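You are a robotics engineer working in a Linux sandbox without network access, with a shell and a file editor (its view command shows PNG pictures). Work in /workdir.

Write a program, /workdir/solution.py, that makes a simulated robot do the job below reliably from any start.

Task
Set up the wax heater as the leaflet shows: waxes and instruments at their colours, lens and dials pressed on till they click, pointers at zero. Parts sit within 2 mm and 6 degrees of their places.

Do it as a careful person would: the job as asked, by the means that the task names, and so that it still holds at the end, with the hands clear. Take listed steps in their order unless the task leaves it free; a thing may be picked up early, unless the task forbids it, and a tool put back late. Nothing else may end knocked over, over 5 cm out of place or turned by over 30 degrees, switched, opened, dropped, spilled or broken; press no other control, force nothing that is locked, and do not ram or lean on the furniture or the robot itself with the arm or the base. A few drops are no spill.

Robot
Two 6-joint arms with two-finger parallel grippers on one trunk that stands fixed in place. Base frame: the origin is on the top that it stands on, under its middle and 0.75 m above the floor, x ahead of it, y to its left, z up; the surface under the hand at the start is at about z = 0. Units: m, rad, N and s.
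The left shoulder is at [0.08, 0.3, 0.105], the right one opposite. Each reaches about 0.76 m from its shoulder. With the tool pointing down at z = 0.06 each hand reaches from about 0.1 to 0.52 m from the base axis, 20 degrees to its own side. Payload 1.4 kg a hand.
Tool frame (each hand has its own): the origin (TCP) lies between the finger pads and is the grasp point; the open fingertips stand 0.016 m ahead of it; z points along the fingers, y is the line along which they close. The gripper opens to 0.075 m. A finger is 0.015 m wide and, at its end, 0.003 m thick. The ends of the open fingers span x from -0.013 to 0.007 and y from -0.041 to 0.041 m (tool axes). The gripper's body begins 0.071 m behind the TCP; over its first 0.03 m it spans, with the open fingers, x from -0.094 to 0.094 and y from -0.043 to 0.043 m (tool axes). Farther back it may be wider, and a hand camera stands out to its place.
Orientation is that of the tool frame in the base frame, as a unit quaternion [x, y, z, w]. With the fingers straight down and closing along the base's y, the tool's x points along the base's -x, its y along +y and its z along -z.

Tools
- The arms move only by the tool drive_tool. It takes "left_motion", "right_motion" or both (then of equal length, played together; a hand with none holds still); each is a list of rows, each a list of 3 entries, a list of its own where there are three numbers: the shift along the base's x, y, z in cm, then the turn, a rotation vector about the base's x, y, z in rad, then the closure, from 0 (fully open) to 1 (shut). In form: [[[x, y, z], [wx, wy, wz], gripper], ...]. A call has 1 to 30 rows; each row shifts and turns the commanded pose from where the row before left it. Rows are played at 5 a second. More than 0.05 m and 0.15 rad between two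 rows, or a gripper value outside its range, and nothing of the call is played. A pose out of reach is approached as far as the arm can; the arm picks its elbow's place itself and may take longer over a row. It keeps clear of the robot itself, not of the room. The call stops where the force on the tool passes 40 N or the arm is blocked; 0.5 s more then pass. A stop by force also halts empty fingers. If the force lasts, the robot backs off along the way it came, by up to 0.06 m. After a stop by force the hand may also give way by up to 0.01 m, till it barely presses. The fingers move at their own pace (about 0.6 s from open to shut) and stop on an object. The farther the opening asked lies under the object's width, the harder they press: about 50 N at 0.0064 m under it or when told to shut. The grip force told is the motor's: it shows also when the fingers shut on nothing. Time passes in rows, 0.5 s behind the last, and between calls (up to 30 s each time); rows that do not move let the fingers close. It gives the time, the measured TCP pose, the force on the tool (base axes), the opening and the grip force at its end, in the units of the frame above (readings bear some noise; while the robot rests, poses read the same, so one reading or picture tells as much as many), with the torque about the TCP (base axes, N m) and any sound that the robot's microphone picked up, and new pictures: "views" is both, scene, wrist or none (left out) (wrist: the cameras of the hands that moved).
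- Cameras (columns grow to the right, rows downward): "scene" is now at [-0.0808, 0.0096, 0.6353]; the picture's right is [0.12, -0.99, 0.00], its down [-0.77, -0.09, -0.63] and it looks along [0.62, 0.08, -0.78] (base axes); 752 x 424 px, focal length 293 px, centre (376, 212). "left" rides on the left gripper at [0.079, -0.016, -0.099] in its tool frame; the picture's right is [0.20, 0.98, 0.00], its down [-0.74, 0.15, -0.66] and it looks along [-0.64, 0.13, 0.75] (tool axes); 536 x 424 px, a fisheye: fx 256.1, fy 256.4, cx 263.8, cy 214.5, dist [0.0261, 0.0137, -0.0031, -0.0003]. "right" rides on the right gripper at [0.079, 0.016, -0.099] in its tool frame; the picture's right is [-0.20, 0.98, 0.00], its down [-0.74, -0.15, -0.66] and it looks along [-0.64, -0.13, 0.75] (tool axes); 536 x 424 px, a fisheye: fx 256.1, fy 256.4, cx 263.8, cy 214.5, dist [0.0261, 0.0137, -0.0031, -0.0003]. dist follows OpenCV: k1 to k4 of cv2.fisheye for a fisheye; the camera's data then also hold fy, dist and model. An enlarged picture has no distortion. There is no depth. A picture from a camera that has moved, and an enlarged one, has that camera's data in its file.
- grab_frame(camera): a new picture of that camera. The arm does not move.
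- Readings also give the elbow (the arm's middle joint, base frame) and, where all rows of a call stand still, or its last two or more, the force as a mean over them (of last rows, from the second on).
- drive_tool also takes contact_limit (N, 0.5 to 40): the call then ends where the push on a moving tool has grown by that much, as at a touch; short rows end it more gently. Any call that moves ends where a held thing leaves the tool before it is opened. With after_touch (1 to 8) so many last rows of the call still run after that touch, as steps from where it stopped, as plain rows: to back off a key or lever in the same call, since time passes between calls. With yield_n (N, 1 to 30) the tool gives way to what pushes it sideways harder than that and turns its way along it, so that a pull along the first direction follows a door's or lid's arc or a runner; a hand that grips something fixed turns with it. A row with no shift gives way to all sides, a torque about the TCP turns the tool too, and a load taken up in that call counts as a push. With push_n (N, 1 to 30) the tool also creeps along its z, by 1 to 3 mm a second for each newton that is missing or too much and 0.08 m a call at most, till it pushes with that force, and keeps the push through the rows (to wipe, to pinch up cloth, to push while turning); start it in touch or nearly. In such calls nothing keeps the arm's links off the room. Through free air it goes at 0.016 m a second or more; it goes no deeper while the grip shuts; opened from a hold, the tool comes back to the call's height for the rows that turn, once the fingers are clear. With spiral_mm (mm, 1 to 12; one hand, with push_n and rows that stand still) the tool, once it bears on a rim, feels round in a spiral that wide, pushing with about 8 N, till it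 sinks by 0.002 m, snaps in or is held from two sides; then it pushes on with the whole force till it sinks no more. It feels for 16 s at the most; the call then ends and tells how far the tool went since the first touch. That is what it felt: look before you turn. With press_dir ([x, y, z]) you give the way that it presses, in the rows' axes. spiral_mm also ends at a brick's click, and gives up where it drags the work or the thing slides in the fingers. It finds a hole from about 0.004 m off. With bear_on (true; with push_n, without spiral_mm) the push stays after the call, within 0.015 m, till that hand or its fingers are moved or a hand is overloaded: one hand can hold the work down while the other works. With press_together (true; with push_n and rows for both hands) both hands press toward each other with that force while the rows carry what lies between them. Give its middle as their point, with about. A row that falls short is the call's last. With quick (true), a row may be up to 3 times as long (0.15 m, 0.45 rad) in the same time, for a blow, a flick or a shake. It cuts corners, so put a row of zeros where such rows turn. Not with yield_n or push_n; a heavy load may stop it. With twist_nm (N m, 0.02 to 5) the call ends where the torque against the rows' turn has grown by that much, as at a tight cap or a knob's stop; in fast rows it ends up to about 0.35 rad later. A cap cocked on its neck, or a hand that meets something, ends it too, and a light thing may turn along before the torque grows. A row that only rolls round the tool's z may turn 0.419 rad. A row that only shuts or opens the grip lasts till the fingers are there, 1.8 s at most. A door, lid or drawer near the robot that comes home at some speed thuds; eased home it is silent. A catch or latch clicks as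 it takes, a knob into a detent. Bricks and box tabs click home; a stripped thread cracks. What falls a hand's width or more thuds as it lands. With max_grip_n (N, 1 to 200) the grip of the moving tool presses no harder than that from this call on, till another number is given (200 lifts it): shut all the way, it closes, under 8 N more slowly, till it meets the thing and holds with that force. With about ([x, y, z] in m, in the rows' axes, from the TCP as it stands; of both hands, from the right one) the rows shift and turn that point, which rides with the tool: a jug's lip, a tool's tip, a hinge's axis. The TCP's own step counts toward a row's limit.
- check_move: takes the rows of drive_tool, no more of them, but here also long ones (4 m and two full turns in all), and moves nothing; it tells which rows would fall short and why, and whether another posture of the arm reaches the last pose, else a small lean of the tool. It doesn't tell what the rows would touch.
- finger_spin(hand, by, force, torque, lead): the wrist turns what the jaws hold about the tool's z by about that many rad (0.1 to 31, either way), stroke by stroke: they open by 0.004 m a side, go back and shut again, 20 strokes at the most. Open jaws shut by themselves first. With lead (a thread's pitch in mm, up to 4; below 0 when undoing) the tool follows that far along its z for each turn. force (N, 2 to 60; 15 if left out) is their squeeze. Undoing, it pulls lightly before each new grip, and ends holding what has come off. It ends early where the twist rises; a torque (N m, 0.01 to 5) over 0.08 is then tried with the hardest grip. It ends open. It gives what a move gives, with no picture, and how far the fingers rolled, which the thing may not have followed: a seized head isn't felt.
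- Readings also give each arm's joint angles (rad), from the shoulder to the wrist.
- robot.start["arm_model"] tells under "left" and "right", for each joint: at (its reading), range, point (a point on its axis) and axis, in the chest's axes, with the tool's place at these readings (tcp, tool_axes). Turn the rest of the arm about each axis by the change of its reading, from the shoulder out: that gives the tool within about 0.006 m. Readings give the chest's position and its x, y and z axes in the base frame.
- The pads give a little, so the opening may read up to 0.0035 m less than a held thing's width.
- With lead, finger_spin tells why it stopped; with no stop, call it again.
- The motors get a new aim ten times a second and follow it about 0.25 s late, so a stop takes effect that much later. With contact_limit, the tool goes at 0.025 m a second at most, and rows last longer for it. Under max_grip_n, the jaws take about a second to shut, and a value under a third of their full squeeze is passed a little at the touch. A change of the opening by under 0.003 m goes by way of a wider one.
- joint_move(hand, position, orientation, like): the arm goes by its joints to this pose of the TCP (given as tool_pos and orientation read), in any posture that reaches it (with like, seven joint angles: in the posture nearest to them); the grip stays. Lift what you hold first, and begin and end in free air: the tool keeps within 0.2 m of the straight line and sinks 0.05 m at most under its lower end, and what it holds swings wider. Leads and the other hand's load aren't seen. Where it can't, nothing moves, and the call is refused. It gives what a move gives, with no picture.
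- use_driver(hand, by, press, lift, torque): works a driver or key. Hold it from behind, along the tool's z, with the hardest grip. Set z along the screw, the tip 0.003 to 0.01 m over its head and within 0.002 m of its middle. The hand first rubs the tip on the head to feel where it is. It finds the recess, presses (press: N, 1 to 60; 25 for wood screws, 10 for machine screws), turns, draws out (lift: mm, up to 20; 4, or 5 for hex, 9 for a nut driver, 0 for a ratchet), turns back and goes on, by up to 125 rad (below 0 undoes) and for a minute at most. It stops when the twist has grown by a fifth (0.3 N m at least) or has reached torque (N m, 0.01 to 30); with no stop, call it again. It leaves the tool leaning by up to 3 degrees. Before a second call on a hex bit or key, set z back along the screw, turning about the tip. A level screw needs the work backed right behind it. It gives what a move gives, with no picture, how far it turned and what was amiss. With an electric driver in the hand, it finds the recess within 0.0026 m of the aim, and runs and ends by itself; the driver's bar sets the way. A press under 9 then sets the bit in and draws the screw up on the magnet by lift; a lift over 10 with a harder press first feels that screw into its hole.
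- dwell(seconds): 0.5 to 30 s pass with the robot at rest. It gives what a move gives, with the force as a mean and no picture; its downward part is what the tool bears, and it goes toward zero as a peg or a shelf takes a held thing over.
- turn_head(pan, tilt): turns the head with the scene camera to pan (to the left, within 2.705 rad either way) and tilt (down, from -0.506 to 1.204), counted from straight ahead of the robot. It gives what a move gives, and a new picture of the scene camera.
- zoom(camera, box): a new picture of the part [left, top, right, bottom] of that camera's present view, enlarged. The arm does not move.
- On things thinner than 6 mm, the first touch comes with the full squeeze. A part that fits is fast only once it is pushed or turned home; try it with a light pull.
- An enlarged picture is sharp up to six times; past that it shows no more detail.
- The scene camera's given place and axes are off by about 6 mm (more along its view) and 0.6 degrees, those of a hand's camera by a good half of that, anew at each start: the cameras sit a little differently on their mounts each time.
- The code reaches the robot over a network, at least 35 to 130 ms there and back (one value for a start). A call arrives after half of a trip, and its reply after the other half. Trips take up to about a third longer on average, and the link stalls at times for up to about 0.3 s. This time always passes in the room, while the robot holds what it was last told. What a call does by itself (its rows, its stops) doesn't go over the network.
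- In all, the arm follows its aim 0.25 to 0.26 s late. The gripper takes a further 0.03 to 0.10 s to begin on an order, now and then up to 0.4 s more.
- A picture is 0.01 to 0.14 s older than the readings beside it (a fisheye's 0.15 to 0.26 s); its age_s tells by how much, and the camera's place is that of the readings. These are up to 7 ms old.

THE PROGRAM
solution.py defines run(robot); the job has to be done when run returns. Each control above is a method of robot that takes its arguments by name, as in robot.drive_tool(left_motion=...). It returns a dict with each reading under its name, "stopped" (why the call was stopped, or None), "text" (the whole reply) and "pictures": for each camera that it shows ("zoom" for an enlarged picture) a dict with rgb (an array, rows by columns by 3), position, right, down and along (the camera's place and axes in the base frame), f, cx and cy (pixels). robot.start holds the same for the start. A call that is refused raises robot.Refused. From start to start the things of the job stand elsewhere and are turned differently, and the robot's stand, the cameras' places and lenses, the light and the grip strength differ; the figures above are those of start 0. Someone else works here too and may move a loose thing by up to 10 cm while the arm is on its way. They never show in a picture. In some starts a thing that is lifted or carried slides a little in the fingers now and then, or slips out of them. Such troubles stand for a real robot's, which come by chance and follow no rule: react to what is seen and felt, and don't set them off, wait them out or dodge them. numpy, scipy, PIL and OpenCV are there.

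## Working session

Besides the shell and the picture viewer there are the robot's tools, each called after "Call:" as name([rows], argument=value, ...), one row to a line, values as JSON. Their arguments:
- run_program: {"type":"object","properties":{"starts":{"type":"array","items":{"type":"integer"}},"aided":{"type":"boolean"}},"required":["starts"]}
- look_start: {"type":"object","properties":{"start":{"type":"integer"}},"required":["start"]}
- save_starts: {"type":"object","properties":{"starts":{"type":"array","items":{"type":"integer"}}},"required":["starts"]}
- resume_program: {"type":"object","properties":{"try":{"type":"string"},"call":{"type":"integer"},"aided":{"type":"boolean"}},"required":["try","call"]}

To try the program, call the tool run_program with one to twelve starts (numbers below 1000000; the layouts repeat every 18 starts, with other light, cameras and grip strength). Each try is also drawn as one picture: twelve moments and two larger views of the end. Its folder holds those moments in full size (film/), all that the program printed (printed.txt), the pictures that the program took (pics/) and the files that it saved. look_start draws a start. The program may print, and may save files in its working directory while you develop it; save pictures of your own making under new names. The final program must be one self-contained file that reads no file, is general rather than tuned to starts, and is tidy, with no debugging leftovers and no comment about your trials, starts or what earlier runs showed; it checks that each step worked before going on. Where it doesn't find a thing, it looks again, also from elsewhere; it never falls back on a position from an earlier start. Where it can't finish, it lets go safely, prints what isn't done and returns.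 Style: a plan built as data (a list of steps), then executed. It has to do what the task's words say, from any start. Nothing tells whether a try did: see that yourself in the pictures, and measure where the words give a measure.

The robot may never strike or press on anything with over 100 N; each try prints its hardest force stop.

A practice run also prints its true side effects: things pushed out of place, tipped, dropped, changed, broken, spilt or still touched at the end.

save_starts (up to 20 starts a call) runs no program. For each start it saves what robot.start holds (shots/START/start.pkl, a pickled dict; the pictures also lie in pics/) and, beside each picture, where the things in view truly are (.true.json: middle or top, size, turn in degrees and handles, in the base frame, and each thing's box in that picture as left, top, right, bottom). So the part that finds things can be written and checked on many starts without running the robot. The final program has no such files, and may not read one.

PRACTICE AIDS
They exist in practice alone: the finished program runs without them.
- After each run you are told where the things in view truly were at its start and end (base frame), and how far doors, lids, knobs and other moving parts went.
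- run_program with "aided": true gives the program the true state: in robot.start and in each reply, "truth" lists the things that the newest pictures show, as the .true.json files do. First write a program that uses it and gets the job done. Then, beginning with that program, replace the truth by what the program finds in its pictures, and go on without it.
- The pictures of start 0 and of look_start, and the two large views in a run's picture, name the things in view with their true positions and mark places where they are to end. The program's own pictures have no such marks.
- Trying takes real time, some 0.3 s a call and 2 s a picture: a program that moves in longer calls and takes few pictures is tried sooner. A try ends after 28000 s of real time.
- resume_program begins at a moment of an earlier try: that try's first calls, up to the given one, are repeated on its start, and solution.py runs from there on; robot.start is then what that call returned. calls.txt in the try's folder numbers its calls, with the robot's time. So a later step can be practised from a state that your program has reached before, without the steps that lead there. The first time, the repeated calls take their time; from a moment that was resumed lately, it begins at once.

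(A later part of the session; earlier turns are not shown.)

```bash
cd /workdir; cat src/sight.py src/arm.py
```

```text
# ---------------------------------------------------------------- looking
def in_axes(R, info):
    turn = np.kron(np.eye(2), R)
    return turn @ info @ turn.T


def moved_by(kind, pose, before):
    """How far a part's outline has gone between two poses."""
    if kind.is_round and kind is not DIAL:
        return np.linalg.norm(pose @ kind.middle - before @ kind.middle) + kind.radius * np.linalg.norm(pose.up - before.up)
    return np.linalg.norm(pose @ kind.hull - before @ kind.hull, axis=1).max()


def fit_hold(view, kind, hold):
    """The best fit of a part that the fingers took at hold, and in which it may have slid or turned since."""
    doubt = np.diag(np.array([0.0015, 0.0004, 0.001, 0.01, 0.004 if kind is LENS else 0.015 if kind in INSTRUMENTS else 0.05, 0.01]) ** 2)
    doubt[3:, 3:] += np.outer(hold.up, hold.up) * 0.1 * (kind is DIAL)
    view.mask = None if kind in INSTRUMENTS else view.mask
    fit, info, expected = Fit(view, kind.whole), in_axes(view.tool.R, np.linalg.inv(doubt)), view.tool @ hold
    scale = fit.scale(expected.p)

    def attempts(poses, reach, keep):
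        found = sorted((fit.search(pose, info, reach * scale, 4) for pose in poses), key=lambda f: -f[1])
        starts = [pose for pose, _ in found[:keep]]
        starts = [pointed(view, pose) for pose in starts] if kind is DIAL else starts
        return [copy.copy(fit).run(pose, info, 0.001 * scale) for pose in starts]

    def merit(found):
        return found.score - 0.09 * np.tanh(moved_by(kind, found.pose, expected) / 0.008)

    ray = unit(expected.p - view.p)
    fits = [copy.copy(fit).run(expected, info, 0.002 * scale)] + attempts([expected], 0.003, 1)
    fits += attempts([expected.moved(ray * d) for d in (-0.002, 0.002)], 0.004, 2)
    if max(map(merit, fits)) < 0.75:
        pivot = Pose(Z * (TIP - 0.006))
        turns = np.arange(-5, 6) * 0.15 if kind is not LENS else [0]
        fits += attempts([view.tool @ pivot.moved(Z * d, Y * a) @ pivot.inv @ hold for a in turns for d in (-0.004, 0, 0.004)], 0.008, 8)
    return max(fits, key=merit)


class Watcher(Mover):
    """Keeps the room's picture true. loss: where a part was last lost from sight or from the hand; gaze: the head's pan and tilt."""
    loss, gaze = None, None

    def start_up(self):
        def lifted(arm):
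            d = arm.tool().p - foot(arm.hand)
            return [arm.solve(polar(arm.hand, 0.3, np.arctan2(d[1], d[0]), 0.2, 0.44)), arm.solve(polar(arm.hand, 0.25, 0, 0.28, 0.8)), self.parked(arm)]

        self.check(self.link.drive({arm: lifted(arm) for arm in self.arms}))
        for closure in (0.8, 0.0):
            for arm in self.arms:
                arm.closure = closure
            self.link.drive({arm: [arm.motors(arm.command)] for arm in self.arms}, rest=2)
            for arm in self.arms:
                arm.find_fingers()
        self.survey()
        for arm in self.arms:
            self.calibrate(arm)
        self.sweep(STOCK)

    def panorama(self, gaze):
        """The head camera's view, pieced together from enlarged tiles."""
        whole, tiles = View(self.link.call('turn_head', pan=gaze[0], tilt=gaze[1])['pictures']['scene']), []
        size = np.array(whole.rgb.shape[1::-1])
        for centre in [(u, v) for v in (-0.235, 0.215) for u in (-0.76, 0, 0.76)]:
            box = np.clip([whole.c + whole.f * (centre + s * size / 1800) for s in (-1, 1)], 0, size)
            tiles.append(View(self.link.call('zoom', camera='scene', box=box.ravel().tolist())['pictures']['zoom']))
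        return stitch(tiles, 900)

    def survey(self):
        """Looks over the table with the head's camera."""
        self.park()
        room, arms = self.room, [b for arm in self.arms for b in bones(arm.hand, arm.motors() + arm.zero)]
        for gaze in [self.gaze] if self.gaze else [(0.0, 1.1), (0.0, 1.0), (0.25, 1.05), (-0.25, 1.05)]:
            view = self.panorama(gaze)
            if chart_room(view, room, arms):
                self.gaze = gaze
                break
        else:
            raise Trouble('the heater is not in sight')
        found = find_loose(view, room, room.unfitted(), arms, 0.001, (0.36, 0.0), (0.38, 0.9), self.loss is not None)
        for part in found:
            part.is_surveyed = True
        for part in room.loose:
            part.score = min(part.score, SURE)
        room.loose = distinct(found + room.loose, room.unfitted(), view.p)
        room.holders = room.holders or [Solid(Pose([*p.pose.p[:2], MAT]), (0.009, 0.009, 0.018), True) for p in found if p.kind in INSTRUMENTS]
        say('survey', room.heater.p * 1000, ' '.join('%s:%.2f(%.0f,%.0f,%.1f)' % (p.kind.name[:4], p.score, *p.middle[:2] * 1000, p.pose.up[2]) for p in room.loose))

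    def look_at(self, point, arms=None, slant=0.0):
        """Takes a hand to where its camera sees point well; gives that arm."""
        options = [(cost - (arm is self.busy), arm, tools[i]) for arm in arms or self.arms
                   for tools, costs in [viewpoints(arm, point, self.room, 8, slant)] for i, cost in enumerate(costs)]
        for _, arm, tool in sorted(options, key=lambda option: option[0]):
            if self.allows(arm, raised(tool, -0.005)):
                self.travel(arm, arm.solve(tool))
                return arm
        raise Trouble('no way to see it')

    def sweep(self, kinds):
        """Searches with the hands' cameras for missing parts of these kinds, first where the head's camera cannot see."""
        room = self.room
        points = np.array([(x, y, 0.01) for x in np.arange(-0.02, 0.66, 0.02) for y in np.arange(-0.8, 0.8, 0.02)])
        screens = BASES + [heater_body(room.heater)] + room.fitted(room.heater)
        is_open = np.min([s.distance(points) for s in BASES + room.sides + room.leaflet], 0) > 0.01
        points = points[is_open & (np.min([np.linalg.norm(points - foot(hand), axis=1) for hand in SIDE], 0) < 0.64)]
        on_deck = heater_body(room.heater).distance(points) < 0
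        need = 0.1 + np.any([s.hides(points, room.eye.p, 0.012) for s in screens + BASE_PLATES], 0) * ~on_deck
        if self.loss is not None:
            need += 2 * np.exp(-np.linalg.norm((points - self.loss)[:, :2], axis=1) / 0.08)
        points[on_deck, 2] += DECK
        apart = np.linalg.norm(points[:, None] - points, axis=2)
        for _ in range(20):
            wanted = {kind: n for kind, n in room.missing().items() if n > 0}
            if not wanted.keys() & set(kinds) or not need.any():
                return
            i = ((apart < 0.09) @ need * (0.5 + (need > 0))).argmax()
            need[apart[i] < 0.03] = 0
            try:
                arm = self.look_at(points[i])
            except Trouble:
                need[apart[i] < 0.09] = 0
                continue
            view = arm.picture(points[i], 0.14)
            known = [s for part in room.loose for s in part.solids()]
            found = find_loose(view, room, wanted, known, 0.002, points[i, :2], (0.16, 0.16), self.loss is not None)
            room.loose += [part for part in found if part.score > SURE]
            need[(apart[i] < 0.13) & view.shows(points, view.project(points)) & ~np.any([s.hides(points, view.p) for s in screens], 0)] = 0
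            say('sweep', points[i] * 1000, ' '.join('%s:%.2f(%.0f,%.0f,%.1f)' % (p.kind.name[:4], p.score, *p.middle[:2] * 1000, p.pose.up[2]) for p in found))

    def see_heater(self, arm, point, reach=0.01, is_datum=False):
        """The heater's pose as this arm's camera finds it, with the picture."""
        room = self.room
        view = arm.picture(point, 0.13 if is_datum else 0.1)
        for solid in self.held.part.kind.solids(view.tool @ self.held.hold) if self.held else ():
            view.paint(view.mask, solid.corners(), 3)
        fit = refind_heater(view, room, reach)
        if fit.score < 0.55:
            wide = refind_heater(view, room, 0.11)
            fit = wide if wide.score > fit.score + 0.1 else fit
        say('  heater', fit.score, fit.seen, fit.pose.minus(room.heater) * 1000)
        keep('fit', arm.hand, -1, fit.pose, Pose(view.p, view.R), fit.score)
        if fit.score < 0.4 or fit.pose.up[2] < 0.98:
            raise Trouble('the heater is not where it was')
        if is_datum:
            return arm.learn(fit, room.heater, spread(0.0002, 0.001), True), view
        heater = arm.learn(fit, flat(fit.pose), spread((1, 1, 0.0003), (0.002, 0.002, 1)))
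        room.heater = flat(heater)
        return heater, view

    def calibrate(self, arm):
        """Looks at the heater from the stations that tell most of how the arm truly stands."""
        deck, known = self.room.heater @ (Z * DECK), np.eye(6) / 0.05 ** 2
        tools, costs = viewpoints(arm, deck, self.room, 150)
        gains = [J.T @ spread(0.001, 0.004) @ J / (1 + 0.3 * (cost - costs[0])) ** 2
                 for q, cost in zip(arm.solve(tools), costs) for J in [jacobian(arm.hand, q, deck)]]
        for _ in range(5):
            i = np.argmax([np.linalg.slogdet(known + gain)[1] for gain in gains]) if arm.sightings else 0
            gain, gains[i] = gains[i], 0 * gains[i]
            try:
                self.travel(arm, arm.solve(tools[i]))
                heater, view = self.see_heater(arm, deck, 0.02 if arm.sightings else 0.06, True)
            except Trouble:
                tools, gains = tools[1:], gains[1:]
                continue
            known += gain
            cream = heater @ np.array([(x, y, DECK) for x in (-0.09, -0.05, 0.09) for y in (-0.064, -0.044, 0.04)])
            arm.cast = np.median(chroma_of(sample(view.blurred(2), view.project(cream)[None])[0]), 0) - CREAM_CHROMA
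        say('calibrated', arm.hand, arm.zero * 1000, arm.datum * 1000, arm.cast)

    def locate(self, arm, part):
        """Finds the part anew in the hand's camera; tells whether it is there."""
        kind, room, before = part.kind, self.room, part.pose
        view = arm.picture(part.middle, 0.03 + kind.radius)
        screens = [heater_body(room.heater)] * int(part.middle[2] < DECK) + BASES + room.fitted(room.heater)
        screens += [s for other in room.loose if other is not part for s in other.solids()]
        fit = fit_resting(view, kind, [before], 0.025, room, screens, 0.003)
        if fit.score < 0.8 or kind in PLUGS + [LENS]:
            point = fit.pose @ kind.middle if fit.score > 0.4 else part.middle
            others = [find_at(view, kind, point, room, screens, upright, 0.003) for upright in (True, False)]
            fit = max([fit] + [f for f in others if f.score > fit.score + 0.02], key=lambda f: f.score)
        say('  locate', kind.name, fit.score, (fit.pose @ kind.middle - part.middle) * 1000, fit.pose.up[2], fit.is_level)
        keep('locate', arm.hand, list(STOCK).index(kind), fit.pose, Pose(view.p, view.R), fit.score)
        if fit.score < 0.5:
            return False
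        middle = fit.pose @ kind.middle
        part.pose, part.score = fit.pose, fit.score
        if fit.is_level:
            across = 0.004 if part.is_surveyed and np.linalg.norm(middle - before @ kind.middle) < 0.015 else 1
            known = kind.resting(before @ kind.middle if across < 1 else middle, kind.settled(fit.pose.R), room.level(middle))
            pose = arm.learn(fit, known, spread((across, across, 0.001), (0.02, 0.02, 1)))
            part.pose = kind.resting(pose @ kind.middle, kind.settled(pose.R), (pose @ kind.hull)[:, 2].min())
        part.is_surveyed = False
        keep('located', arm.hand, list(STOCK).index(kind), part.pose)
        return True

    def see_hold(self):
        """Finds how the part sits in the hand."""
        move = self.held
        arm, kind = move.arm, move.part.kind
        if not self.holds():
            raise Trouble(f'the {kind.name} is not in the hand')
        view = arm.picture(arm.tool() @ move.hold @ kind.middle, 0.008 + kind.radius)
        fit = fit_hold(view, kind, move.taken)
        hold = view.tool.inv @ fit.pose
        say('  hold', fit.score, hold.minus(move.taken) * 1000, arm.reading('grip_width') * 1000)
        keep('hold', arm.hand, list(STOCK).index(kind), hold, Pose(view.p, view.R), view.tool, fit.score, move.taken)
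        if fit.score > 0.4:
            move.hold, move.taken = hold, hold if moved_by(kind, hold, move.taken) > 0.004 else move.taken

    def see_seat(self, arm, step, heater):
        """Whether the hand's camera shows the step's part in its seat; if not, the part where it shows near by, or None."""
        kind, seat = step.kind, heater @ step.seat
        view = arm.picture(seat @ kind.middle, 0.014 + kind.radius)
        screens = [heater_body(heater.moved(-Z * 0.0005))] + [s for s in self.room.fitted(heater, step) if s.distance(seat @ kind.middle) > 0.012]
        if kind in PLUGS:
            top = seat @ np.vstack([circle(Z * kind.height, r, 16, 0)[:, :3] for r in (0.003, 0.007, 0.01)])
            rim = seat.inv @ (top + (view.p - top) * (0.008 / (view.p - top)[:, 2:]))
            top = top[(np.hypot(rim[:, 0], rim[:, 1]) < 0.014) & view.shows(top, view.project(top))]
            share = has_colour(chroma_of(sample(view.blurred(2), view.project(top)[None])[0]) - view.cast, kind.colour, 0.6).mean() if len(top) else 0
            say('  seated', step.name, len(top), share)
            return share > 0.6, None
        fit = fit_part(view, kind, [seat], 0.002, spread(0.002, 0.03), screens)
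        off = np.abs((seat.inv @ fit.pose).minus(Pose(Z * 0)))
        say('  seated', step.name, fit.score, fit.seen, purity(fit, kind), (seat.inv @ fit.pose).minus(Pose(Z * 0)) * 1000)
        keep('inspect', arm.hand, list(STOCK).index(kind), seat, Pose(view.p, view.R), fit.pose)
        if fit.score > 0.55 and np.all(off < (0.003, 0.003, 0.003 if kind in INSTRUMENTS else 0.002, 0.08, 0.08, 0.07)):
            return True, None
        turns = [Z * 0] + [rot(Z * a) @ X * 0.2 for a in np.arange(6) * np.pi / 3]
        poses = [seat.moved(Z * up, turn) for up in (0.003, step.entry) for turn in turns]
        fit = fit_part(view, kind, poses, 0.012, spread(0.006, 0.15), screens, 4)
        say('  askew', fit.score, (seat.inv @ fit.pose).minus(Pose(Z * 0)) * 1000)
        return False, Part(kind, fit.pose, fit.score) if fit.score * min(1, 0.3 + purity(fit, kind)) > 0.6 else None

    def review(self, steps, arm=None):
        """Takes in which of these steps' parts are in their seats. What seems not to be is looked at again from elsewhere."""
        room, found = self.room, {}
        for slant in (None, 0.5, 0.25)[arm is None:]:
            point = np.mean([room.heater @ step.seat.p for step in steps], 0) * [1, 1, 0] + Z * DECK
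            arm = arm if slant is None else self.look_at(point, slant=slant)
            heater, _ = self.see_heater(arm, point)
            for step in list(steps):
                is_seated, part = self.see_seat(arm, step, heater)
                found[step] = part or found.get(step)
                if is_seated:
                    steps = [other for other in steps if other is not step]
                    room.done += [step] * (step not in room.done)
            if not steps:
                return
        for step in steps:
            if step in room.done:
                room.done.remove(step)
                self.loss = room.heater @ step.seat.p
            if found[step] and room.missing()[step.kind] > 0:
                room.loose.append(found[step])


# ---------------------------------------------------------------- the arms
OPENING, TIP = 0.075, 0.016
STIFFNESS = np.array([80, 80, 80, 10, 10, 10])


def jacobian(hand, q, point):
    shoulder, elbow, wrist, centre, _, R = chain(hand, q)
    s = SIDE[hand]
    turned = rot(-s * Z * q[0])
    roll = turned @ rot(Y * (q[1] + q[2] + q[3] - np.pi))[:, 0]
    axes = np.array([-s * Z, *[turned[:, 1]] * 3, s * roll, -s * R[:, 2]])
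    return np.vstack([np.cross(axes, point - np.array([foot(hand), shoulder, elbow, wrist, centre, centre])).T, axes.T])


def fused(given, sightings):
    """The pose that agrees best with several sightings of it, and its information matrix."""
    info = sum(weight for _, weight in sightings)
    step = np.linalg.solve(info, sum(weight @ pose.minus(given) for pose, weight in sightings))
    return given.moved(step[:3], step[3:]), info


class Arm:
    """One arm. Its joints' zeros and its camera's seat are estimated from what the camera sees."""

    def __init__(self, link, hand):
        self.link, self.hand = link, hand
        self.zero, self.datum, self.sightings = np.zeros(6), np.zeros(3), []
        self.closure, self.cast = 0.0, np.zeros(2)
        self.command, self.rests = self.read(), 2
        self.lens = View(link.last['pictures'][hand])
        self.given_mount = self.mount = self.read().inv @ Pose(self.lens.p, self.lens.R)
        self.mount_prior = (self.given_mount, spread(0.004, 0.005))

    def reading(self, name):
        return self.link.last[f'{self.hand}_{name}']

    def read(self):
        return Pose(self.reading('tool_pos'), Rotation.from_quat(self.reading('orientation')).as_matrix())

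    def motors(self, read=None):
        q = ik(self.hand, read or self.read())
        return np.delete(self.reading('joint angles'), 2) if np.isnan(q).any() else q

    def tool(self, read=None):
        """Where the tool truly is."""
        return fk(self.hand, self.motors(read) + self.zero)

    def solve(self, pose):
        """The motor angles that truly put the tool at pose."""
        return ik(self.hand, pose) - self.zero

    def rows(self, path, pace):
        """Rows from the present command along a path of motor angles; pace is the longest step."""
        poses, q = [], self.motors(self.command)
        for goal in path:
            probe = [fk(self.hand, q + (goal - q) * t) for t in np.linspace(0, 1, 7)]
            steps = np.array([b.minus(a) for a, b in zip(probe, probe[1:])])
            need = np.maximum(np.linalg.norm(steps[:, :3], axis=1) / pace, np.linalg.norm(steps[:, 3:], axis=1) / 0.13)
            n = max(1, int(np.ceil(need.max() * 6)))
            poses += [fk(self.hand, q + (goal - q) * k / n) for k in range(1, n + 1)]
            q = goal
        steps = [b.minus(a) for a, b in zip([self.command] + poses, poses)]
        return [[(d[:3] * 100).tolist(), d[3:].tolist(), self.closure] for d in steps], poses[-1]

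    def follow(self, path, pace=0.04, rest=0, **options):
        """Drives along a path of motor angles; tells why it was stopped, if it was."""
        return self.link.drive({self: path}, pace, rest, **options)

    def rest(self):
        """Takes in that the arm stands free where it was told to: after a stop, its command is known only roughly."""
        self.rests = min(self.rests + 1, 6)
        self.command = self.command.moved(*np.split(self.read().minus(self.command) / self.rests, 2))

    def pushing(self, motors, point, force):
        """The command under which the arm, held at these motor angles, pushes with that force at that point."""
        return motors + jacobian(self.hand, motors + self.zero, point)[:3].T @ force / STIFFNESS

    def reaches(self, tools):
        """Whether the robot's guard against hitting itself lets the tool go through these poses."""
        start, goals = self.motors(self.command), self.solve(tools)
        poses = [self.command] + [fk(self.hand, q) for q in [*np.linspace(start, goals[0], 5)[1:-1], *goals]]
        rows = [[(d[:3] * 100).tolist(), d[3:].tolist(), self.closure] for d in (b.minus(a) for a, b in zip(poses, poses[1:]))]
        short = re.search(r'fall short: row ([\d, ]+)', self.link.call('check_move', **{self.hand + '_motion': rows})['text'])
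        return not short or max(map(int, re.findall(r'\d+', short[1]))) < 4

    def picture(self, point, radius):
        """A view of the hand's camera at its true place, enlarged around a ball, with the fingers masked."""
        view = self.link.zoom(self.hand, self.lens, (self.tool() @ self.mount).inv @ point, radius)
        view.read = Pose(view.p, view.R) @ self.given_mount.inv
        self.place(view)
        view.mask, view.cast = view.blank(), self.cast
        for finger in Fingers(self.reading('grip_width')).both:
            view.paint(view.mask, view.tool @ finger.rings.reshape(-1, 3), 2 + 0.006 * view.f[0])
        return view

    def place(self, view):
        view.tool = self.tool(view.read)
        eye = view.tool @ self.mount
        view.p, view.R = eye.p, eye.R

    def find_fingers(self):
        """Learns from a picture of the fingers where the camera sits on the hand."""
        view, origin = self.picture(self.tool() @ (Z * 0.005), 0.05), Pose(Z * 0)
        view.p, view.R, view.mask = self.mount.p, self.mount.R, None
        fit = Fit(view, Fingers(self.reading('grip_width'))).near([origin], 0.012, spread(0.005, 0.002))
        if fit.score > 0.45:
            self.mount_prior = fused(self.mount, [self.mount_prior, fit.sighting(origin, spread(0.0003, 1.0))])
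            self.mount = self.mount_prior[0]
        say('fingers', self.hand, fit.score, self.mount.minus(self.given_mount) * 1000)
        return fit.score > 0.45

    def learn(self, fit, known, doubt, is_datum=False):
        """Takes in that the fitted thing is at known, to within doubt; gives where it now appears to be.
        All datum sightings are of one thing, whose place on the table is estimated along with the arm."""
        view = fit.view
        eye, info = fit.sighting(known, doubt)
        seen = Pose(view.p, view.R).inv @ fit.pose
        datum = np.array([[*X, 0, 0, 0], [*Y, 0, 0, 0], [*np.cross(Z, eye.p - known.p), *Z]]).T * is_datum
        self.sightings.append((self.motors(view.read), eye, info - info @ np.linalg.solve(info + spread(0.0007, 0.003), info), datum))
        keep('sighting', self.hand, self.sightings[-1], self.mount_prior)
        seat, seat_info = self.mount_prior
        for turn in range(4):
            H = np.diag(1 / np.array([0.05] * 6 + [1] * 6 + [0.0015, 0.0015, 0.005]) ** 2)
            H[6:12, 6:12] = seat_info
            g = -H @ np.concatenate([self.zero, self.mount.minus(seat), self.datum])
            for q, eye, weight, datum in self.sightings:
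                tool = fk(self.hand, q + self.zero)
                camera = tool @ self.mount
                J = np.hstack([jacobian(self.hand, q + self.zero, camera.p), np.kron(np.eye(2), tool.R), -datum])
                miss = eye.minus(camera) + datum @ self.datum
                weight = weight / (1 + (miss @ weight @ miss / 20 if turn else 0))
                H += J.T @ weight @ J
                g += J.T @ weight @ miss
            d = np.linalg.solve(H, g)
            self.zero, self.mount, self.datum = self.zero + d[:6], self.mount.moved(d[6:9], d[9:12]), self.datum + d[12:]
        self.place(view)
        return Pose(view.p, view.R) @ seen


class Link:
    """The robot's controls, with the newest readings and the sounds heard."""

    def __init__(self, robot):
        self.robot, self.last, self.heard = robot, robot.start, ''

    def call(self, name, **arguments):
        reply = getattr(self.robot, name)(**arguments)
        if 'left_tool_pos' in reply:
            self.last = reply
        self.heard += str(reply.get('heard', ''))
        return reply

    def drive(self, paths, pace=0.04, rest=0, **options):
        rows, ends = {}, {}
        for arm, path in paths.items():
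            rows[arm], ends[arm] = arm.rows(path, pace)
        n = max(len(r) for r in rows.values()) + rest
        for arm in rows:
            rows[arm] += [[[0, 0, 0], [0, 0, 0], arm.closure]] * (n - len(rows[arm]))
        for i in range(0, n, 30):
            reply = self.call('drive_tool', **{arm.hand + '_motion': r[i:i + 30] for arm, r in rows.items()}, **options)
            stopped = reply['stopped'] or ('out of reach' if 'out of reach' in reply['text'] else None)
            if stopped:
                for arm in rows:
                    arm.command, arm.rests = arm.read(), 0
                return stopped
        for arm in rows:
            arm.command = ends[arm]
        return None

    def zoom(self, camera, whole, local, radius):
        """An enlarged view around a ball given in the camera's own axes."""
        half = np.tan(np.arcsin(min(0.85, radius / np.linalg.norm(local))))
        across = unit(np.cross(Y, local))
        ring = unit(local) + half * np.array([across, -across, np.cross(unit(local), across), np.cross(across, unit(local))])
        px = whole.pixels(ring) + 0.5
        size = whole.rgb.shape[1::-1]
        low, high = np.clip(px.min(0), 0, np.subtract(size, 20)), np.clip(px.max(0), 20, size)
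        box = [float(v) for v in (*low, *np.maximum(high, low + 20))]
        return View(self.call('zoom', camera=camera, box=box)['pictures']['zoom'])
```

```bash
cd /workdir; cat src/parts.py src/dev.py mk.sh ev.py show.py
```

```text
# ---------------------------------------------------------------- the parts
MAT = 0.008


class Kind:
    """What is known of a kind of part. Its origin is the middle of its underside; sizes are in mm.
    bulk: stacked pieces (from, to, half length[, half width]); blot: the size of its patch of colour;
    rests: the turns about y, in degrees, in which it can lie."""

    def __init__(self, name, colour, shape, bulk, blot, rests, whole=None):
        self.name, self.colour, self.shape, self.whole = name, colour, shape, whole or shape
        self.blot, self.rests = blot / 1000, rests
        self.pieces = [Solid(Pose(Z * (a + b) / 2000), np.array([r[0], r[-1], (b - a) / 2]) / 1000, len(r) == 1)
                       for a, b, *r in bulk]
        self.hull = np.vstack([piece.corners() for piece in self.pieces])
        self.height = self.hull[:, 2].max()
        self.middle = Z * self.height * (0.65 if name == 'lid' else 0.5)
        self.radius = np.linalg.norm(self.hull - self.middle, axis=1).max()
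        self.is_round = self.pieces[0].is_round

    def solids(self, pose):
        return [Solid(pose @ piece.pose, piece.half, piece.is_round) for piece in self.pieces]

    def resting(self, point, R, level):
        """The pose with these axes whose middle is over point and that just touches the level."""
        return Pose([*(point - R @ self.middle)[:2], level - (self.hull @ R[2]).min()], R)

    def settled(self, R):
        """The axes nearest to R in which the part lies flat."""
        ups = [np.array([np.sin(a), 0, np.cos(a)]) for a in np.radians(self.rests)]
        if self.is_round:
            ups = [rot(Z * np.arctan2(R[2, 1], R[2, 0])) @ up for up in ups]
        else:
            ups += [Y, -Y]
        up = R @ max(ups, key=lambda up: up @ R[2])
        return rot(np.cross(up, Z) / np.sinc(np.arccos(min(up[2], 1)) / np.pi)) @ R

    def attitudes(self, upright):
        """The ways in which it may stand, upright or nearly so, or else lie."""
        turns = [rot(Z * a) for a in np.arange(12 if self.is_round else 24) * np.pi / (6 if self.is_round else 12)]
        if not self.is_round:
            return turns if upright else [R @ rot(np.array(v) * np.pi / 2) for v in (X, Y, -Y, 2 * X) for R in turns]
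        if upright:
            return [np.eye(3)] + [R @ rot(Y * 0.36) @ R.T for R in turns[::2] if self.name != 'instrument']
        if self.name == 'instrument':
            turns += [R @ rot(Z * np.pi / 12) for R in turns]
        return [R @ rot(Y * np.radians(a)) for a in self.rests[1:] for R in turns[:1 if a == 180 else None]]


def instrument(colour, is_whole):
    """Its outline: the whole of it, or the part of the handle that shows above a holder."""
    low, steel = (MARKED, PLAIN) if is_whole else (SKIP, SKIP)
    return Turned([(0, 0, SKIP, 0), (3.5, 0, low, 0), (4.5, 1, low, 0), (4.5, 26, MARKED, 0), (4.5, 71.5, MARKED, 0), (2.7, 78, MARKED, 0),
                   (1.2, 78.01, steel, 0), (1.2, 90, SKIP, 0), (1.4, 106.2, steel, 0), (1.2, 107.1, steel, 0), (0, 107.1, SKIP, 0)],
                  hue_tone(CHROMA[colour], 3 if is_whole else 0.8), 0.0008)


POT = Kind('pot', 'steel', Turned([(0, 0, PLAIN, 0), (16.5, 0, PLAIN, 0), (18, 1.6, CREASE, 0), (18, 38, PLAIN, 2), (16.45, 38, CREASE, 2),
                                   (15.5, 37, SKIP, 1), (15.5, 2, SKIP, 0), (0, 2, SKIP, 0)]), [(0, 38, 18)], 30, (0, 90, 180))
PLUGS = [Kind('plug', c, Turned([(0, 0.15, MARKED, 0), (12.25, 0.15, MARKED, 1), (13.33, 1.2, MARKED, 1), (13.33, 24.8, MARKED, 1),
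                                 (12.25, 25.85, MARKED, 1), (0, 25.85, SKIP, 0)], hue_tone(CHROMA[c])), [(0, 26, 13.5)], 24, (0, 90)) for c in WAXES]
LID = Kind('lid', 'dark', LidShape(), [(0, 6, 15.1), (6, 8.5, 19.5), (8.5, 23, 7.5)], 14, (0, 129, 180))
LENS = Kind('lens', 'amber', Turned([(0, 0, MARKED, 0), (7.83, 0, MARKED, 0)]
                                    + [(7.83 * np.cos(a), 9.6 + 4.2 * np.sin(a), MARKED, 0) for a in np.linspace(0, np.pi / 2, 7)],
                                    hue_tone(CHROMA['amber'], 5), 0.0007, 0.0002), [(0, 14, 8)], 14, (0, 90, 180))
DIAL = Kind('dial', 'dark', DialShape(), [(0, 16, 13)], 22, (0, 90, 180))
STAND = Kind('stand', 'dark', StandShape(), [(0, 30, 54, 11)], 30, (0, 90, 180, 270))
INSTRUMENTS = [Kind('instrument', c, instrument(c, False), [(0, 108, 4.5)], 10, (0, 90), instrument(c, True)) for c in HANDLES]
STOCK = {STAND: 1, **{k: 1 for k in PLUGS + INSTRUMENTS}, LENS: 1, DIAL: 2, LID: 4, POT: 4}


class Part:
    def __init__(self, kind, pose, score=1.0, is_surveyed=False):
        self.kind, self.pose, self.score, self.is_surveyed = kind, pose, score, is_surveyed

    @property
    def middle(self):
        return self.pose @ self.kind.middle

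    def solids(self):
        return self.kind.solids(self.pose)

# ---- development logging (not part of the final program)
import pickle, time as _time, resource
CAP = 1000
class Logged:
    def __init__(s, robot):
        s._r = robot; s.start = robot.start; s.Refused = robot.Refused; s.log = [('start', {}, s._strip(robot.start))]; s.n = 0
    def _strip(s, r):
        o = {k: v for k, v in r.items() if k != 'pictures'}
        o['pictures'] = {c: {k: v for k, v in p.items() if k != 'rgb'} for c, p in (r.get('pictures') or {}).items()}
        return o
    def __getattr__(s, name):
        def call(**kw):
            s.n += 1
            if s.n > CAP: raise SystemError('call cap')
            try:
                r = getattr(s._r, name)(**kw)
            except s.Refused as e:
                s.log.append((name, kw, {'refused': str(e), 'pictures': {}})); raise
            s.log.append((name, kw, s._strip(r)))
            return r
        return call
    def dump(s):
        pickle.dump(s.log, open('log.pkl', 'wb'))
np.set_printoptions(precision=1,suppress=True,linewidth=200,legacy='1.25')
_OUT=open('out.txt','w'); _KEPT=[]; _LOG=[None]
def say(*a): print('[%d]'%_LOG[0].n,*['%.3g'%x if isinstance(x,(float,np.floating)) else x for x in a],file=_OUT,flush=True)
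def _plain(x):
    if isinstance(x,Pose): return ('Pose',x.p,x.R)
    return tuple(_plain(y) for y in x) if isinstance(x,(list,tuple)) else x
def keep(*a): _KEPT.append((_LOG[0].n,)+_plain(a))
def _dev(go):
    def run(robot):
        robot=_LOG[0]=Logged(robot); t=_time.process_time()
        try: go(robot)
        except Exception:
            import traceback; say(traceback.format_exc())
        finally:
            say('cpu',_time.process_time()-t,'MB',resource.getrusage(0).ru_maxrss//1000); robot.dump(); pickle.dump(_KEPT,open('kept.pkl','wb'))
    return run
run=_dev(run)
cd /workdir; [ $# = 0 ] && set plan motion sight job
cat $(for f in kin cam fit turned shapes parts survey space arm "$@" dev; do echo src/$f.py; done) > solution.py
# usage: ev.py RUN a b : out.txt lines and calls between call numbers
import sys,re,pickle
d='runs/'+sys.argv[1]; a,b=int(sys.argv[2]),int(sys.argv[3])
for l in open(d+'/out.txt'):
    m=re.match(r'\[(\d+)\]',l)
    if m and a<=int(m[1])<=b and ('settle' not in l or len(sys.argv)>4): print(re.sub(r'\s+',' ',l)[:int(sys.argv[5]) if len(sys.argv)>5 else 150])
if len(sys.argv)>4 and 'c' in sys.argv[4]:
    L=pickle.load(open(d+'/log.pkl','rb'))
    for n in range(a,min(b+1,len(L))):
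        name,k,r=L[n]; h='right' if 'right_motion' in k else 'left'
        if name!='zoom': print(n,name,h,len(k.get(h+'_motion',[])),r.get(h+'_tool_pos'),r.get(h+'_wrist_force'),r.get(h+'_grip_width'),r.get('heard',''),[l[-130:] for l in r['text'].split('\n') if 'reach,' in l or 'short' in l or 'stopped' in l])
# usage: py.py show.py DIR COLS SCALE call... : zoom pictures of these calls with the kept fit drawn (suffix r = raw)
from lib import *
d=sys.argv[1] if '/' in sys.argv[1] else 'runs/'+sys.argv[1]
log=load(d,False); K=kept(d); ims=[]
for a in sys.argv[4:]:
    n=int(a.rstrip('r')); pic=dict(list(log[n][2]['pictures'].values())[0]); pic['rgb']=cv2.imread(pic['file'])[:,:,::-1].copy()
    v=View(pic); im=v.rgb[:,:,::-1].copy()
    for k in K:
        if k[0]==n and k[1] in('locate','hold','inspect','fit') and not a.endswith('r'):
            kind=list(STOCK)[k[3]] if k[3]>=0 else None; v.p,v.R=k[5].p,k[5].R
            pose={'locate':lambda:k[4],'fit':lambda:k[4],'hold':lambda:k[6]@k[4],'inspect':lambda:k[6]}[k[1]]()
            im=draw(Fit(v,HeaterShape() if kind is None else kind.whole if k[1]=='hold' else kind.shape),pose,1,im)
    if im.shape[1]!=536 or im.shape[0]!=536: im=cv2.resize(im,(536,536*im.shape[0]//im.shape[1])); im=np.pad(im,((0,536-im.shape[0]),(0,0),(0,0)))
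    cv2.putText(im,a,(5,30),0,1,(0,0,255),2); ims.append(im)
tile(ims,int(sys.argv[2]),'/tmp/t.png',float(sys.argv[3]))
```

```bash
cd /workdir; for r in 014_start0 014_start1 014_start3 014_start5; do echo == $r; grep -E "askew" -B1 runs/$r/out.txt | sed 's/  */ /g' | cut -c1-130; done; python3 ev.py 014_start6 380 700 | tail -32
```

```text
== 014_start0
[574] seated lid on the green wax 0.626 1 1 [ -0.4 -0.7 4. -14.3 -0.8 -0. ]
[574] askew 0.707 [ -2.2 -0.9 -1.3 -10.9 10. -1.3]
[575] seated lens on the lamp 0.825 1 0.571 [-0.2 0.8 3.5 7.4 -8.4 0. ]
[575] askew 0.838 [ 2.7 1.9 7.5 14. -21. 2.9]
--
[580] seated purple instrument in its ring 0.531 1 0.824 [-2.8 1.5 1.9 12.5 40.9 -0.1]
[580] askew 0.651 [ -9.7 4. 6.1 57.5 172.3 -8.3]
--
[585] seated lens on the lamp 0.821 1 0.562 [ 1.7 0.8 2.2 8.9 -11.9 0. ]
[585] askew 0.831 [ 4.8 2. 6.7 9.6 -9.5 -2.2]
--
[620] seated stand in its frame 0.687 0.648 0.545 [ 0.6 1. -2.3 30.9 -16. 5.1]
[620] askew 0.705 [ -0.5 -1.3 -0.3 -28.9 4.5 16.5]
== 014_start1
[454] seated stand in its frame 0.803 0.952 0.968 [-0.6 0.2 -2. 15.6 17.2 -3.9]
[454] askew 0.682 [ 2.2 0.6 2.3 38. -37.9 -5.9]
== 014_start3
[393] seated lens on the lamp 0.853 1 0.806 [ 0.3 0.4 2.3 -0.1 -0.1 -0. ]
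[393] askew 0.901 [ -0.7 -1.2 1.7 -161.5 99.9 -2.2]
--
[546] seated purple instrument in its ring 0.7 1 0.929 [-2.1 -1. 1.3 15.9 92.5 0. ]
[546] askew 0.757 [ -9.8 0.1 6.3 38.4 252.7 -5.1]
--
[549] seated purple instrument in its ring 0.545 1 0.873 [-5.2 1.3 2.8 9.9 49.4 -0.1]
[549] askew 0.642 [ -8.6 2.1 11.8 34.8 174.2 -5.4]
--
[552] seated purple instrument in its ring 0.425 1 0.965 [ -2.3 -1.7 -2. -18.2 48. -0. ]
[552] askew 0.728 [ 2.3 -6.3 27.7 180.3 -54.9 2.8]
--
[667] seated lens on the lamp 0.712 0.873 0.969 [ -0.7 0.1 -2.1 -59.5 41.9 1.8]
[667] askew 0.826 [ -2.3 2.3 -3. 193.6 201.2 -1.9]
[668] seated left dial at zero 0.763 0.531 0.932 [ 0.4 -0.9 2.2 -35.5 13.4 -10.6]
[668] askew 0.765 [ 0.5 -1. 2.3 -35.9 13.5 -10.9]
== 014_start5
[334] seated lid on the blue wax 0.582 0.899 1 [ 6.3 4. -6. -16.4 13.1 0. ]
[334] askew 0.674 [ 0.3 -0.2 -0.8 -4.9 -4. -1.6]
--
[338] seated lid on the blue wax 0.646 0.959 1 [-4.2 2.9 -2.7 40.8 21.9 0. ]
[338] askew 0.648 [-4.3 3. -2.8 41.3 22.2 -6.4]
```

```bash
cd /workdir; sed -n 1,288p src/survey.py | grep -n "^def \|^class " ; grep -n "def fit_part" -A75 src/survey.py
```

```text
7:def chroma_of(rgb):
12:def has_colour(chroma, colour, most=0.4):
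23:def heater_body(pose):
27:class Chart:
88:def pointed(view, pose):
96:def fit_part(view, kind, poses, reach, info, screens=(), keep=1, held=False):
105:def purity(fit, kind):
120:def fit_resting(view, kind, poses, reach, room, screens, doubt, keep=1):
136:def find_at(view, kind, point, room, screens, upright, doubt):
147:def find_parts(chart, wanted, room, screens, doubt):
163:def distinct(parts, wanted, eye):
175:def find_loose(view, room, wanted, known, doubt, centre, half, on_deck):
190:def refind_heater(view, room, reach):
198:def find_heater(view):
215:def true_eye(view, heater):
228:def find_furniture(chart, table):
249:def table_cast(view):
255:def find_sides(chart, table):
266:def chart_room(view, room, arms):
96:def fit_part(view, kind, poses, reach, info, screens=(), keep=1, held=False):
97-    """The best fit of a part near any of these poses."""
98-    fit = Fit(view, kind.whole if held else kind.shape, screens).near(poses, reach, info, keep)
99-    if kind is DIAL:
100-        turned = copy.copy(fit).run(pointed(view, fit.pose), info, 5)
101-        fit = max(fit, turned, key=lambda f: f.score)
102-    return fit
103-
104-
105-def purity(fit, kind):
106-    """The share of the fitted part's inside that has the part's colour."""
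107-    view = fit.view
108-    P, u, n, tones = fit.lay(fit.pose)
109-    marked = (tones == fit.tones[MARKED]).all(1)
110-    if kind.colour == 'steel' or not marked.any():
111-        return float(kind.colour == 'steel')
112-    at = (u + n * 0.002 * fit.scale(fit.pose.p))[marked]
113-    inside = sample(view.blurred(1), at[None])[0]
114-    chroma = chroma_of(inside) - view.cast
115-    if kind.colour == 'dark':
116-        return float(((inside.mean(1) < 0.55 * np.percentile(view.rgb[::8, ::8], 80)) & (np.linalg.norm(chroma, axis=1) < 0.45)).mean())
117-    return float(has_colour(chroma, kind.colour, 0.6).mean())
118-
119-
120-def fit_resting(view, kind, poses, reach, room, screens, doubt, keep=1):
121-    """The best fit of a part that lies about; one that may well lie flat is taken to. doubt is that of the view's height."""
122-    fit = fit_part(view, kind, poses, reach, spread((0.03, 0.03, doubt + 0.001), 0.1), screens, keep)
123-    R, middle = kind.settled(fit.pose.R), fit.pose @ kind.middle
124-    prior = kind.resting(middle, R, room.level(middle))
125-    start = prior.moved(middle - prior @ kind.middle)
126-    level = copy.copy(fit).run(start, spread((0.03, 0.03, doubt), (0.012, 0.012, 0.2)), max(5.0, 0.002 * fit.scale(middle)), prior)
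127-    uneven = len({room.level(p) for p in prior @ (kind.hull[::2] * 1.2)}) > 1 or room.level(middle) > MAT
128-    fit.score -= 0.04 if uneven else 0.15
129-    fit = max(fit, level, key=lambda f: f.score)
130-    fit.is_level = fit is level
131-    overturned = fit.pose.up[2] < (0.5 if kind in (POT, LID, LENS) else -0.5) and kind not in PLUGS
132-    fit.score *= min(1.0, 0.3 + purity(fit, kind)) * min(1.0, 0.25 + fit.seen) * (1.0 if not overturned else 0.9 if kind is LENS else 0.75)
133-    return fit
134-
135-
136-def find_at(view, kind, point, room, screens, upright, doubt):
137-    """The best fit of a part that rests where the view shows point."""
138-    ray, level = unit(point - view.p), room.level(point)
139-    poses = []
140-    for R in kind.attitudes(upright):
141-        middle = kind.resting(point, R, level) @ kind.middle
142-        poses.append(kind.resting(view.p + ray * (middle[2] - view.p[2]) / ray[2], R, level))
143-    reach = 0.03 if kind.height > 0.1 or kind is STAND else 0.024 if kind is POT else 0.008
144-    return fit_resting(view, kind, poses, reach, room, screens, doubt, 2)
145-
146-
147-def find_parts(chart, wanted, room, screens, doubt):
148-    """Looks for so many parts of each kind, standing and lying."""
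149-    found = []
150-    for kind in (k for k in STOCK if wanted.get(k)):
151-        spots = chart.spots(kind.colour, kind.blot, 0.2, 3 * wanted[kind] + (6 if kind.colour in ('dark', 'steel') else 1))
152-        for upright in (True, False):
153-            sure = [p for p in found if p.kind is kind and p.score > SURE and kind not in PLUGS + [LENS, STAND]]
154-            if len(sure) < wanted[kind]:
155-                fits = [find_at(chart.view, kind, point, room, screens, upright, doubt) for point in spots]
156-                parts = [Part(kind, f.pose, f.score) for f in fits if f.score > 0.5]
157-                found += [p for p in parts if sum(g.kind is kind and np.linalg.norm(g.middle - p.middle) < 0.012 for g in room.ghosts) < 2]
158-                found = distinct(found, wanted, chart.view.p)
159-        chart.cover([s for p in found if p.kind is kind and p.score > SURE for s in p.solids()], 3)
160-    return found
161-
162-
163-def distinct(parts, wanted, eye):
164-    """The best of these finds that neither stand in one another's place nor hide behind one another."""
165-    kept = []
166-    for part in sorted(parts, key=lambda p: -p.score - 0.15 * (p.kind is STAND)):
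167-        sight = part.middle + np.linspace(-0.02, 0.06, 41)[:, None] * unit(eye - part.middle)
168-        clash = any(s.distance(sight).min() < 0 for other in kept for s in other.solids() if other.kind not in INSTRUMENTS)
169-        clash |= any(s.distance(other.middle) < 0.003 for other in kept for s in part.solids())
170-        if not clash and sum(p.kind is part.kind for p in kept) < wanted.get(part.kind, 0):
171-            kept.append(part)
```

```bash
cd /workdir; python3 ev.py 014_start0 570 640 | cut -c1-125; python3 py.py show.py 014_start0 4 0.6 574 575 580 585 620 575r 580r 620r
```

```text
[570] heater 0.887 0.955 [ 1.8 -0.8 0.9 -7.5 -6.3 4.6] 
[571] seated lid on the red wax 0.709 1 1 [-1.2 0.8 1.6 -1.5 10.9 0. ] 
[572] seated lid on the pink wax 0.7 1 1 [-1.4 -0.3 1.6 -6.1 11.9 0. ] 
[573] seated lid on the blue wax 0.723 1 1 [-1.9 0.4 0.5 -0.8 8.5 -0. ] 
[574] seated lid on the green wax 0.626 1 1 [ -0.4 -0.7 4. -14.3 -0.8 -0. ] 
[574] askew 0.707 [ -2.2 -0.9 -1.3 -10.9 10. -1.3] 
[575] seated lens on the lamp 0.825 1 0.571 [-0.2 0.8 3.5 7.4 -8.4 0. ] 
[575] askew 0.838 [ 2.7 1.9 7.5 14. -21. 2.9] 
[576] seated left dial at zero 0.815 0.447 1 [ -2.7 0.2 0.6 9. -12.4 -1. ] 
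[577] seated right dial at zero 0.92 0.85 1 [-2.7 -0.8 -1.2 4.6 13.1 3.9] 
[578] seated stand in its frame 0.602 0.572 0.609 [-2.1 1.3 -1.7 14.4 20.7 -3.5] 
[579] seated orange instrument in its ring 0.842 0.849 0.966 [-2.4 1. 1.1 -2.3 19.9 -0. ] 
[580] seated purple instrument in its ring 0.531 1 0.824 [-2.8 1.5 1.9 12.5 40.9 -0.1] 
[580] askew 0.651 [ -9.7 4. 6.1 57.5 172.3 -8.3] 
[581] seated teal instrument in its ring 0.55 1 0.784 [-2.9 1. 1.3 -0.1 39.4 -0. ] 
[583] heater 0.876 0.994 [-0.2 1.9 2. 0.5 -2.8 -4.7] 
[584] seated lid on the green wax 0.72 1 1 [-0.6 -0.4 -1.5 -7. 2. -0.1] 
[585] seated lens on the lamp 0.821 1 0.562 [ 1.7 0.8 2.2 8.9 -11.9 0. ] 
[585] askew 0.831 [ 4.8 2. 6.7 9.6 -9.5 -2.2] 
[586] seated purple instrument in its ring 0.563 1 0.838 [-2. 1.5 1.4 15.5 45.1 -0.1] 
[586] STEP lens on the lamp 932 
[586] move left 2.63 last [316.2 92.6 54.4] [0, 0] 
[590] locate lens 0.837 [ 4.1 1.6 -8.7] 1 True 
[592] locate lens 0.832 [ 1.1 1.2 -0.8] 1 True 
[596] gripped 14.9 50.3 
[599] hold 0.972 [ 1.4 -0.3 -1.6 17.5 0.5 0.1] 14.9 
[600] heater 0.958 0.608 [ 4.6 -3.1 0.2 -1.2 -3.7 -8.9] 
[602] heater 0.946 0.592 [ 1.4 -0.1 -0.4 -0.7 -2.7 3.1] 
[605] down [-0.3 0.1 8.7 1.2 -1.8 -0.1] [0.6, -0.2, 0.2] 
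[606] down [-0.5 -0.7 1. -6.4 -5. -0.2] [-0.1, -0.5, 1.9] snap 
[610] heater 0.921 0.632 [-0.1 0.5 -0.3 -0.4 -2.1 -0.2] 
[611] seated lens on the lamp 0.851 1 1 [-0.6 0.1 -1.1 5.7 35.8 0.1] 
[611] STEP None 969 
[613] heater 0.906 0.858 [ 2.1 1.5 1.5 4.7 -1.9 -8.1] 
[614] seated lid on the red wax 0.889 0.869 1 [-0.4 -1.5 -0.3 -3.2 4. -0. ] 
[615] seated lid on the pink wax 0.802 1 1 [-0.7 -1.7 -0.5 -5. -2. -0. ] 
[616] seated lid on the blue wax 0.731 1 1 [-0.6 -0.1 -0.7 -0.8 -1.1 -0. ] 
[617] seated lid on the green wax 0.662 0.796 1 [-0.6 -0.3 -0.4 -3. -2.4 -0. ] 
[618] seated left dial at zero 0.943 0.879 1 [ 0.7 -1.7 -1.1 6.9 -27.9 7.6] 
[619] seated right dial at zero 0.877 0.394 0.932 [-0.5 -0.2 1.1 1.2 -8.5 5.2] 
[620] seated stand in its frame 0.687 0.648 0.545 [ 0.6 1. -2.3 30.9 -16. 5.1] 
[620] askew 0.705 [ -0.5 -1.3 -0.3 -28.9 4.5 16.5] 
[621] seated orange instrument in its ring 0.879 1 1 [ 0.5 0.7 0.9 28.9 -22.9 0. ] 
[622] seated purple instrument in its ring 0.871 1 0.986 [ 0.8 1. 0.6 22.4 -26.1 0. ] 
[623] seated teal instrument in its ring 0.88 1 0.986 [ 0.9 1.3 1.1 22.8 -41.8 0. ] 
[624] seated lens on the lamp 0.961 0.602 0.699 [-0.4 -0.8 0.5 35.4 -3.3 0.7] 
[626] heater 0.925 0.764 [-1. -0.9 -0.7 -3.2 2.2 15.6] 
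[627] seated stand in its frame 0.797 0.683 0.7 [ 0.7 1.4 -0.9 32.2 -2.7 -2.4] 
[628] cpu 101 MB 333 Traceback (most recent call last):
  File "/workdir/py.py", line 1, in <module>
    import sys; sys.path.insert(0,"/workdir"); exec(open(sys.argv[1]).read())
                                               ~~~~^^^^^^^^^^^^^^^^^^^^^^^^^^
  File "<string>", line 4, in <module>
  File "/workdir/load.py", line 3, in load
    log=pickle.load(open(d+'/log.pkl','rb'))
                    ~~~~^^^^^^^^^^^^^^^^^^^
FileNotFoundError: [Errno 2] No such file or directory: 'runs/show.py/log.pkl'
```

View /tmp/t.png

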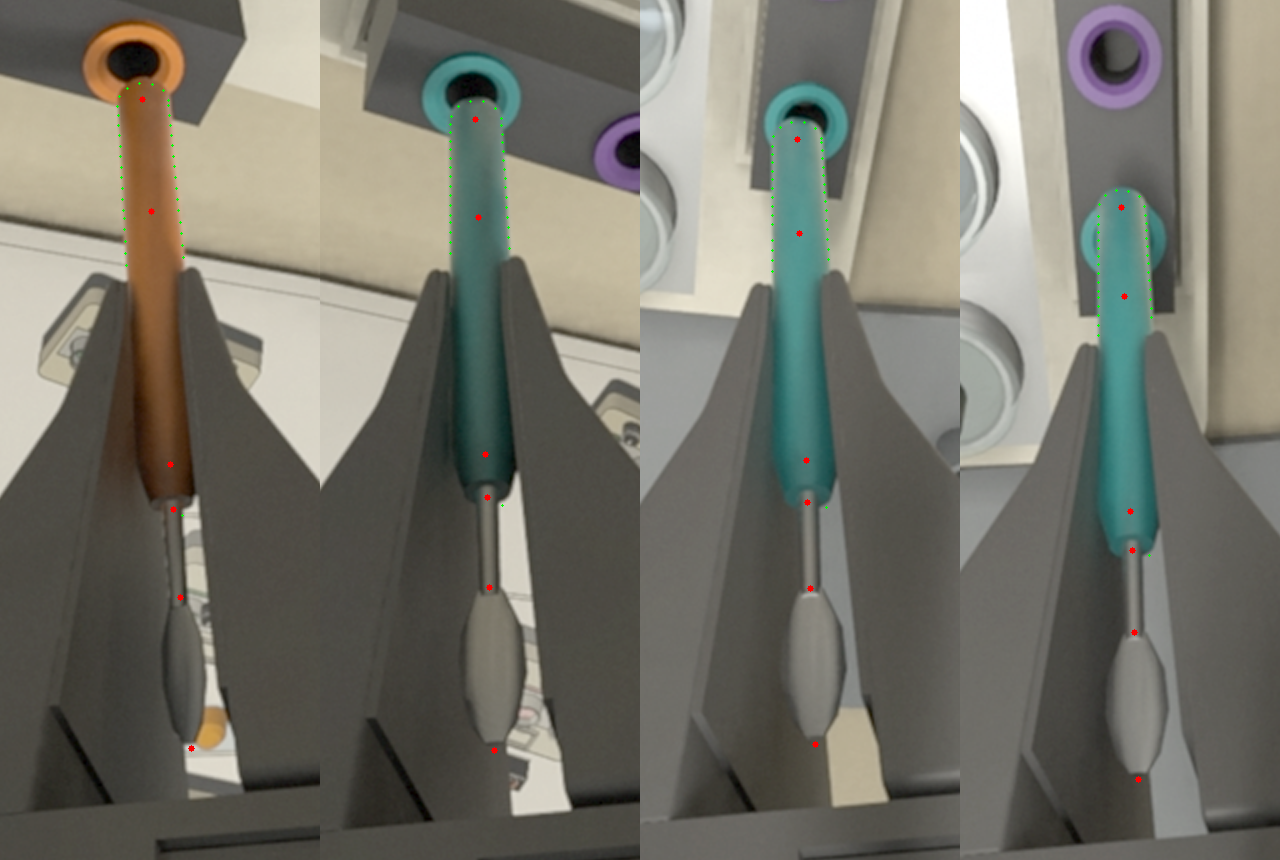

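```bash
cd /workdir; python3 show.py 014_start0 4 0.6 574 575 580 585 620 575r 585r 620r; python3 ev.py 014_start0 594 599 c | cut -c1-200
```

```text
[595] settle [ 0.3 -0.4 -0.1] 
[596] gripped 14.9 50.3 
[599] hold 0.972 [ 1.4 -0.3 -1.6 17.5 0.5 0.1] 14.9 
594 drive_tool left 1 [0.3182, 0.0975, 0.0999] [-0.6, 1.0, -0.3] 0.034  []
595 drive_tool left 9 [0.3174, 0.1006, 0.0628] [-0.8, 0.6, -0.6] 0.034  []
596 drive_tool left 1 [0.3169, 0.1005, 0.0629] [-0.6, -1.2, 0.5] 0.0149  []
597 drive_tool left 6 [0.3173, 0.0997, 0.1094] [-0.8, 1.1, -0.3] 0.0149 pop []
598 drive_tool left 1 [0.3113, 0.1008, 0.0937] [2.4, -0.4, 1.3] 0.0149  []
```

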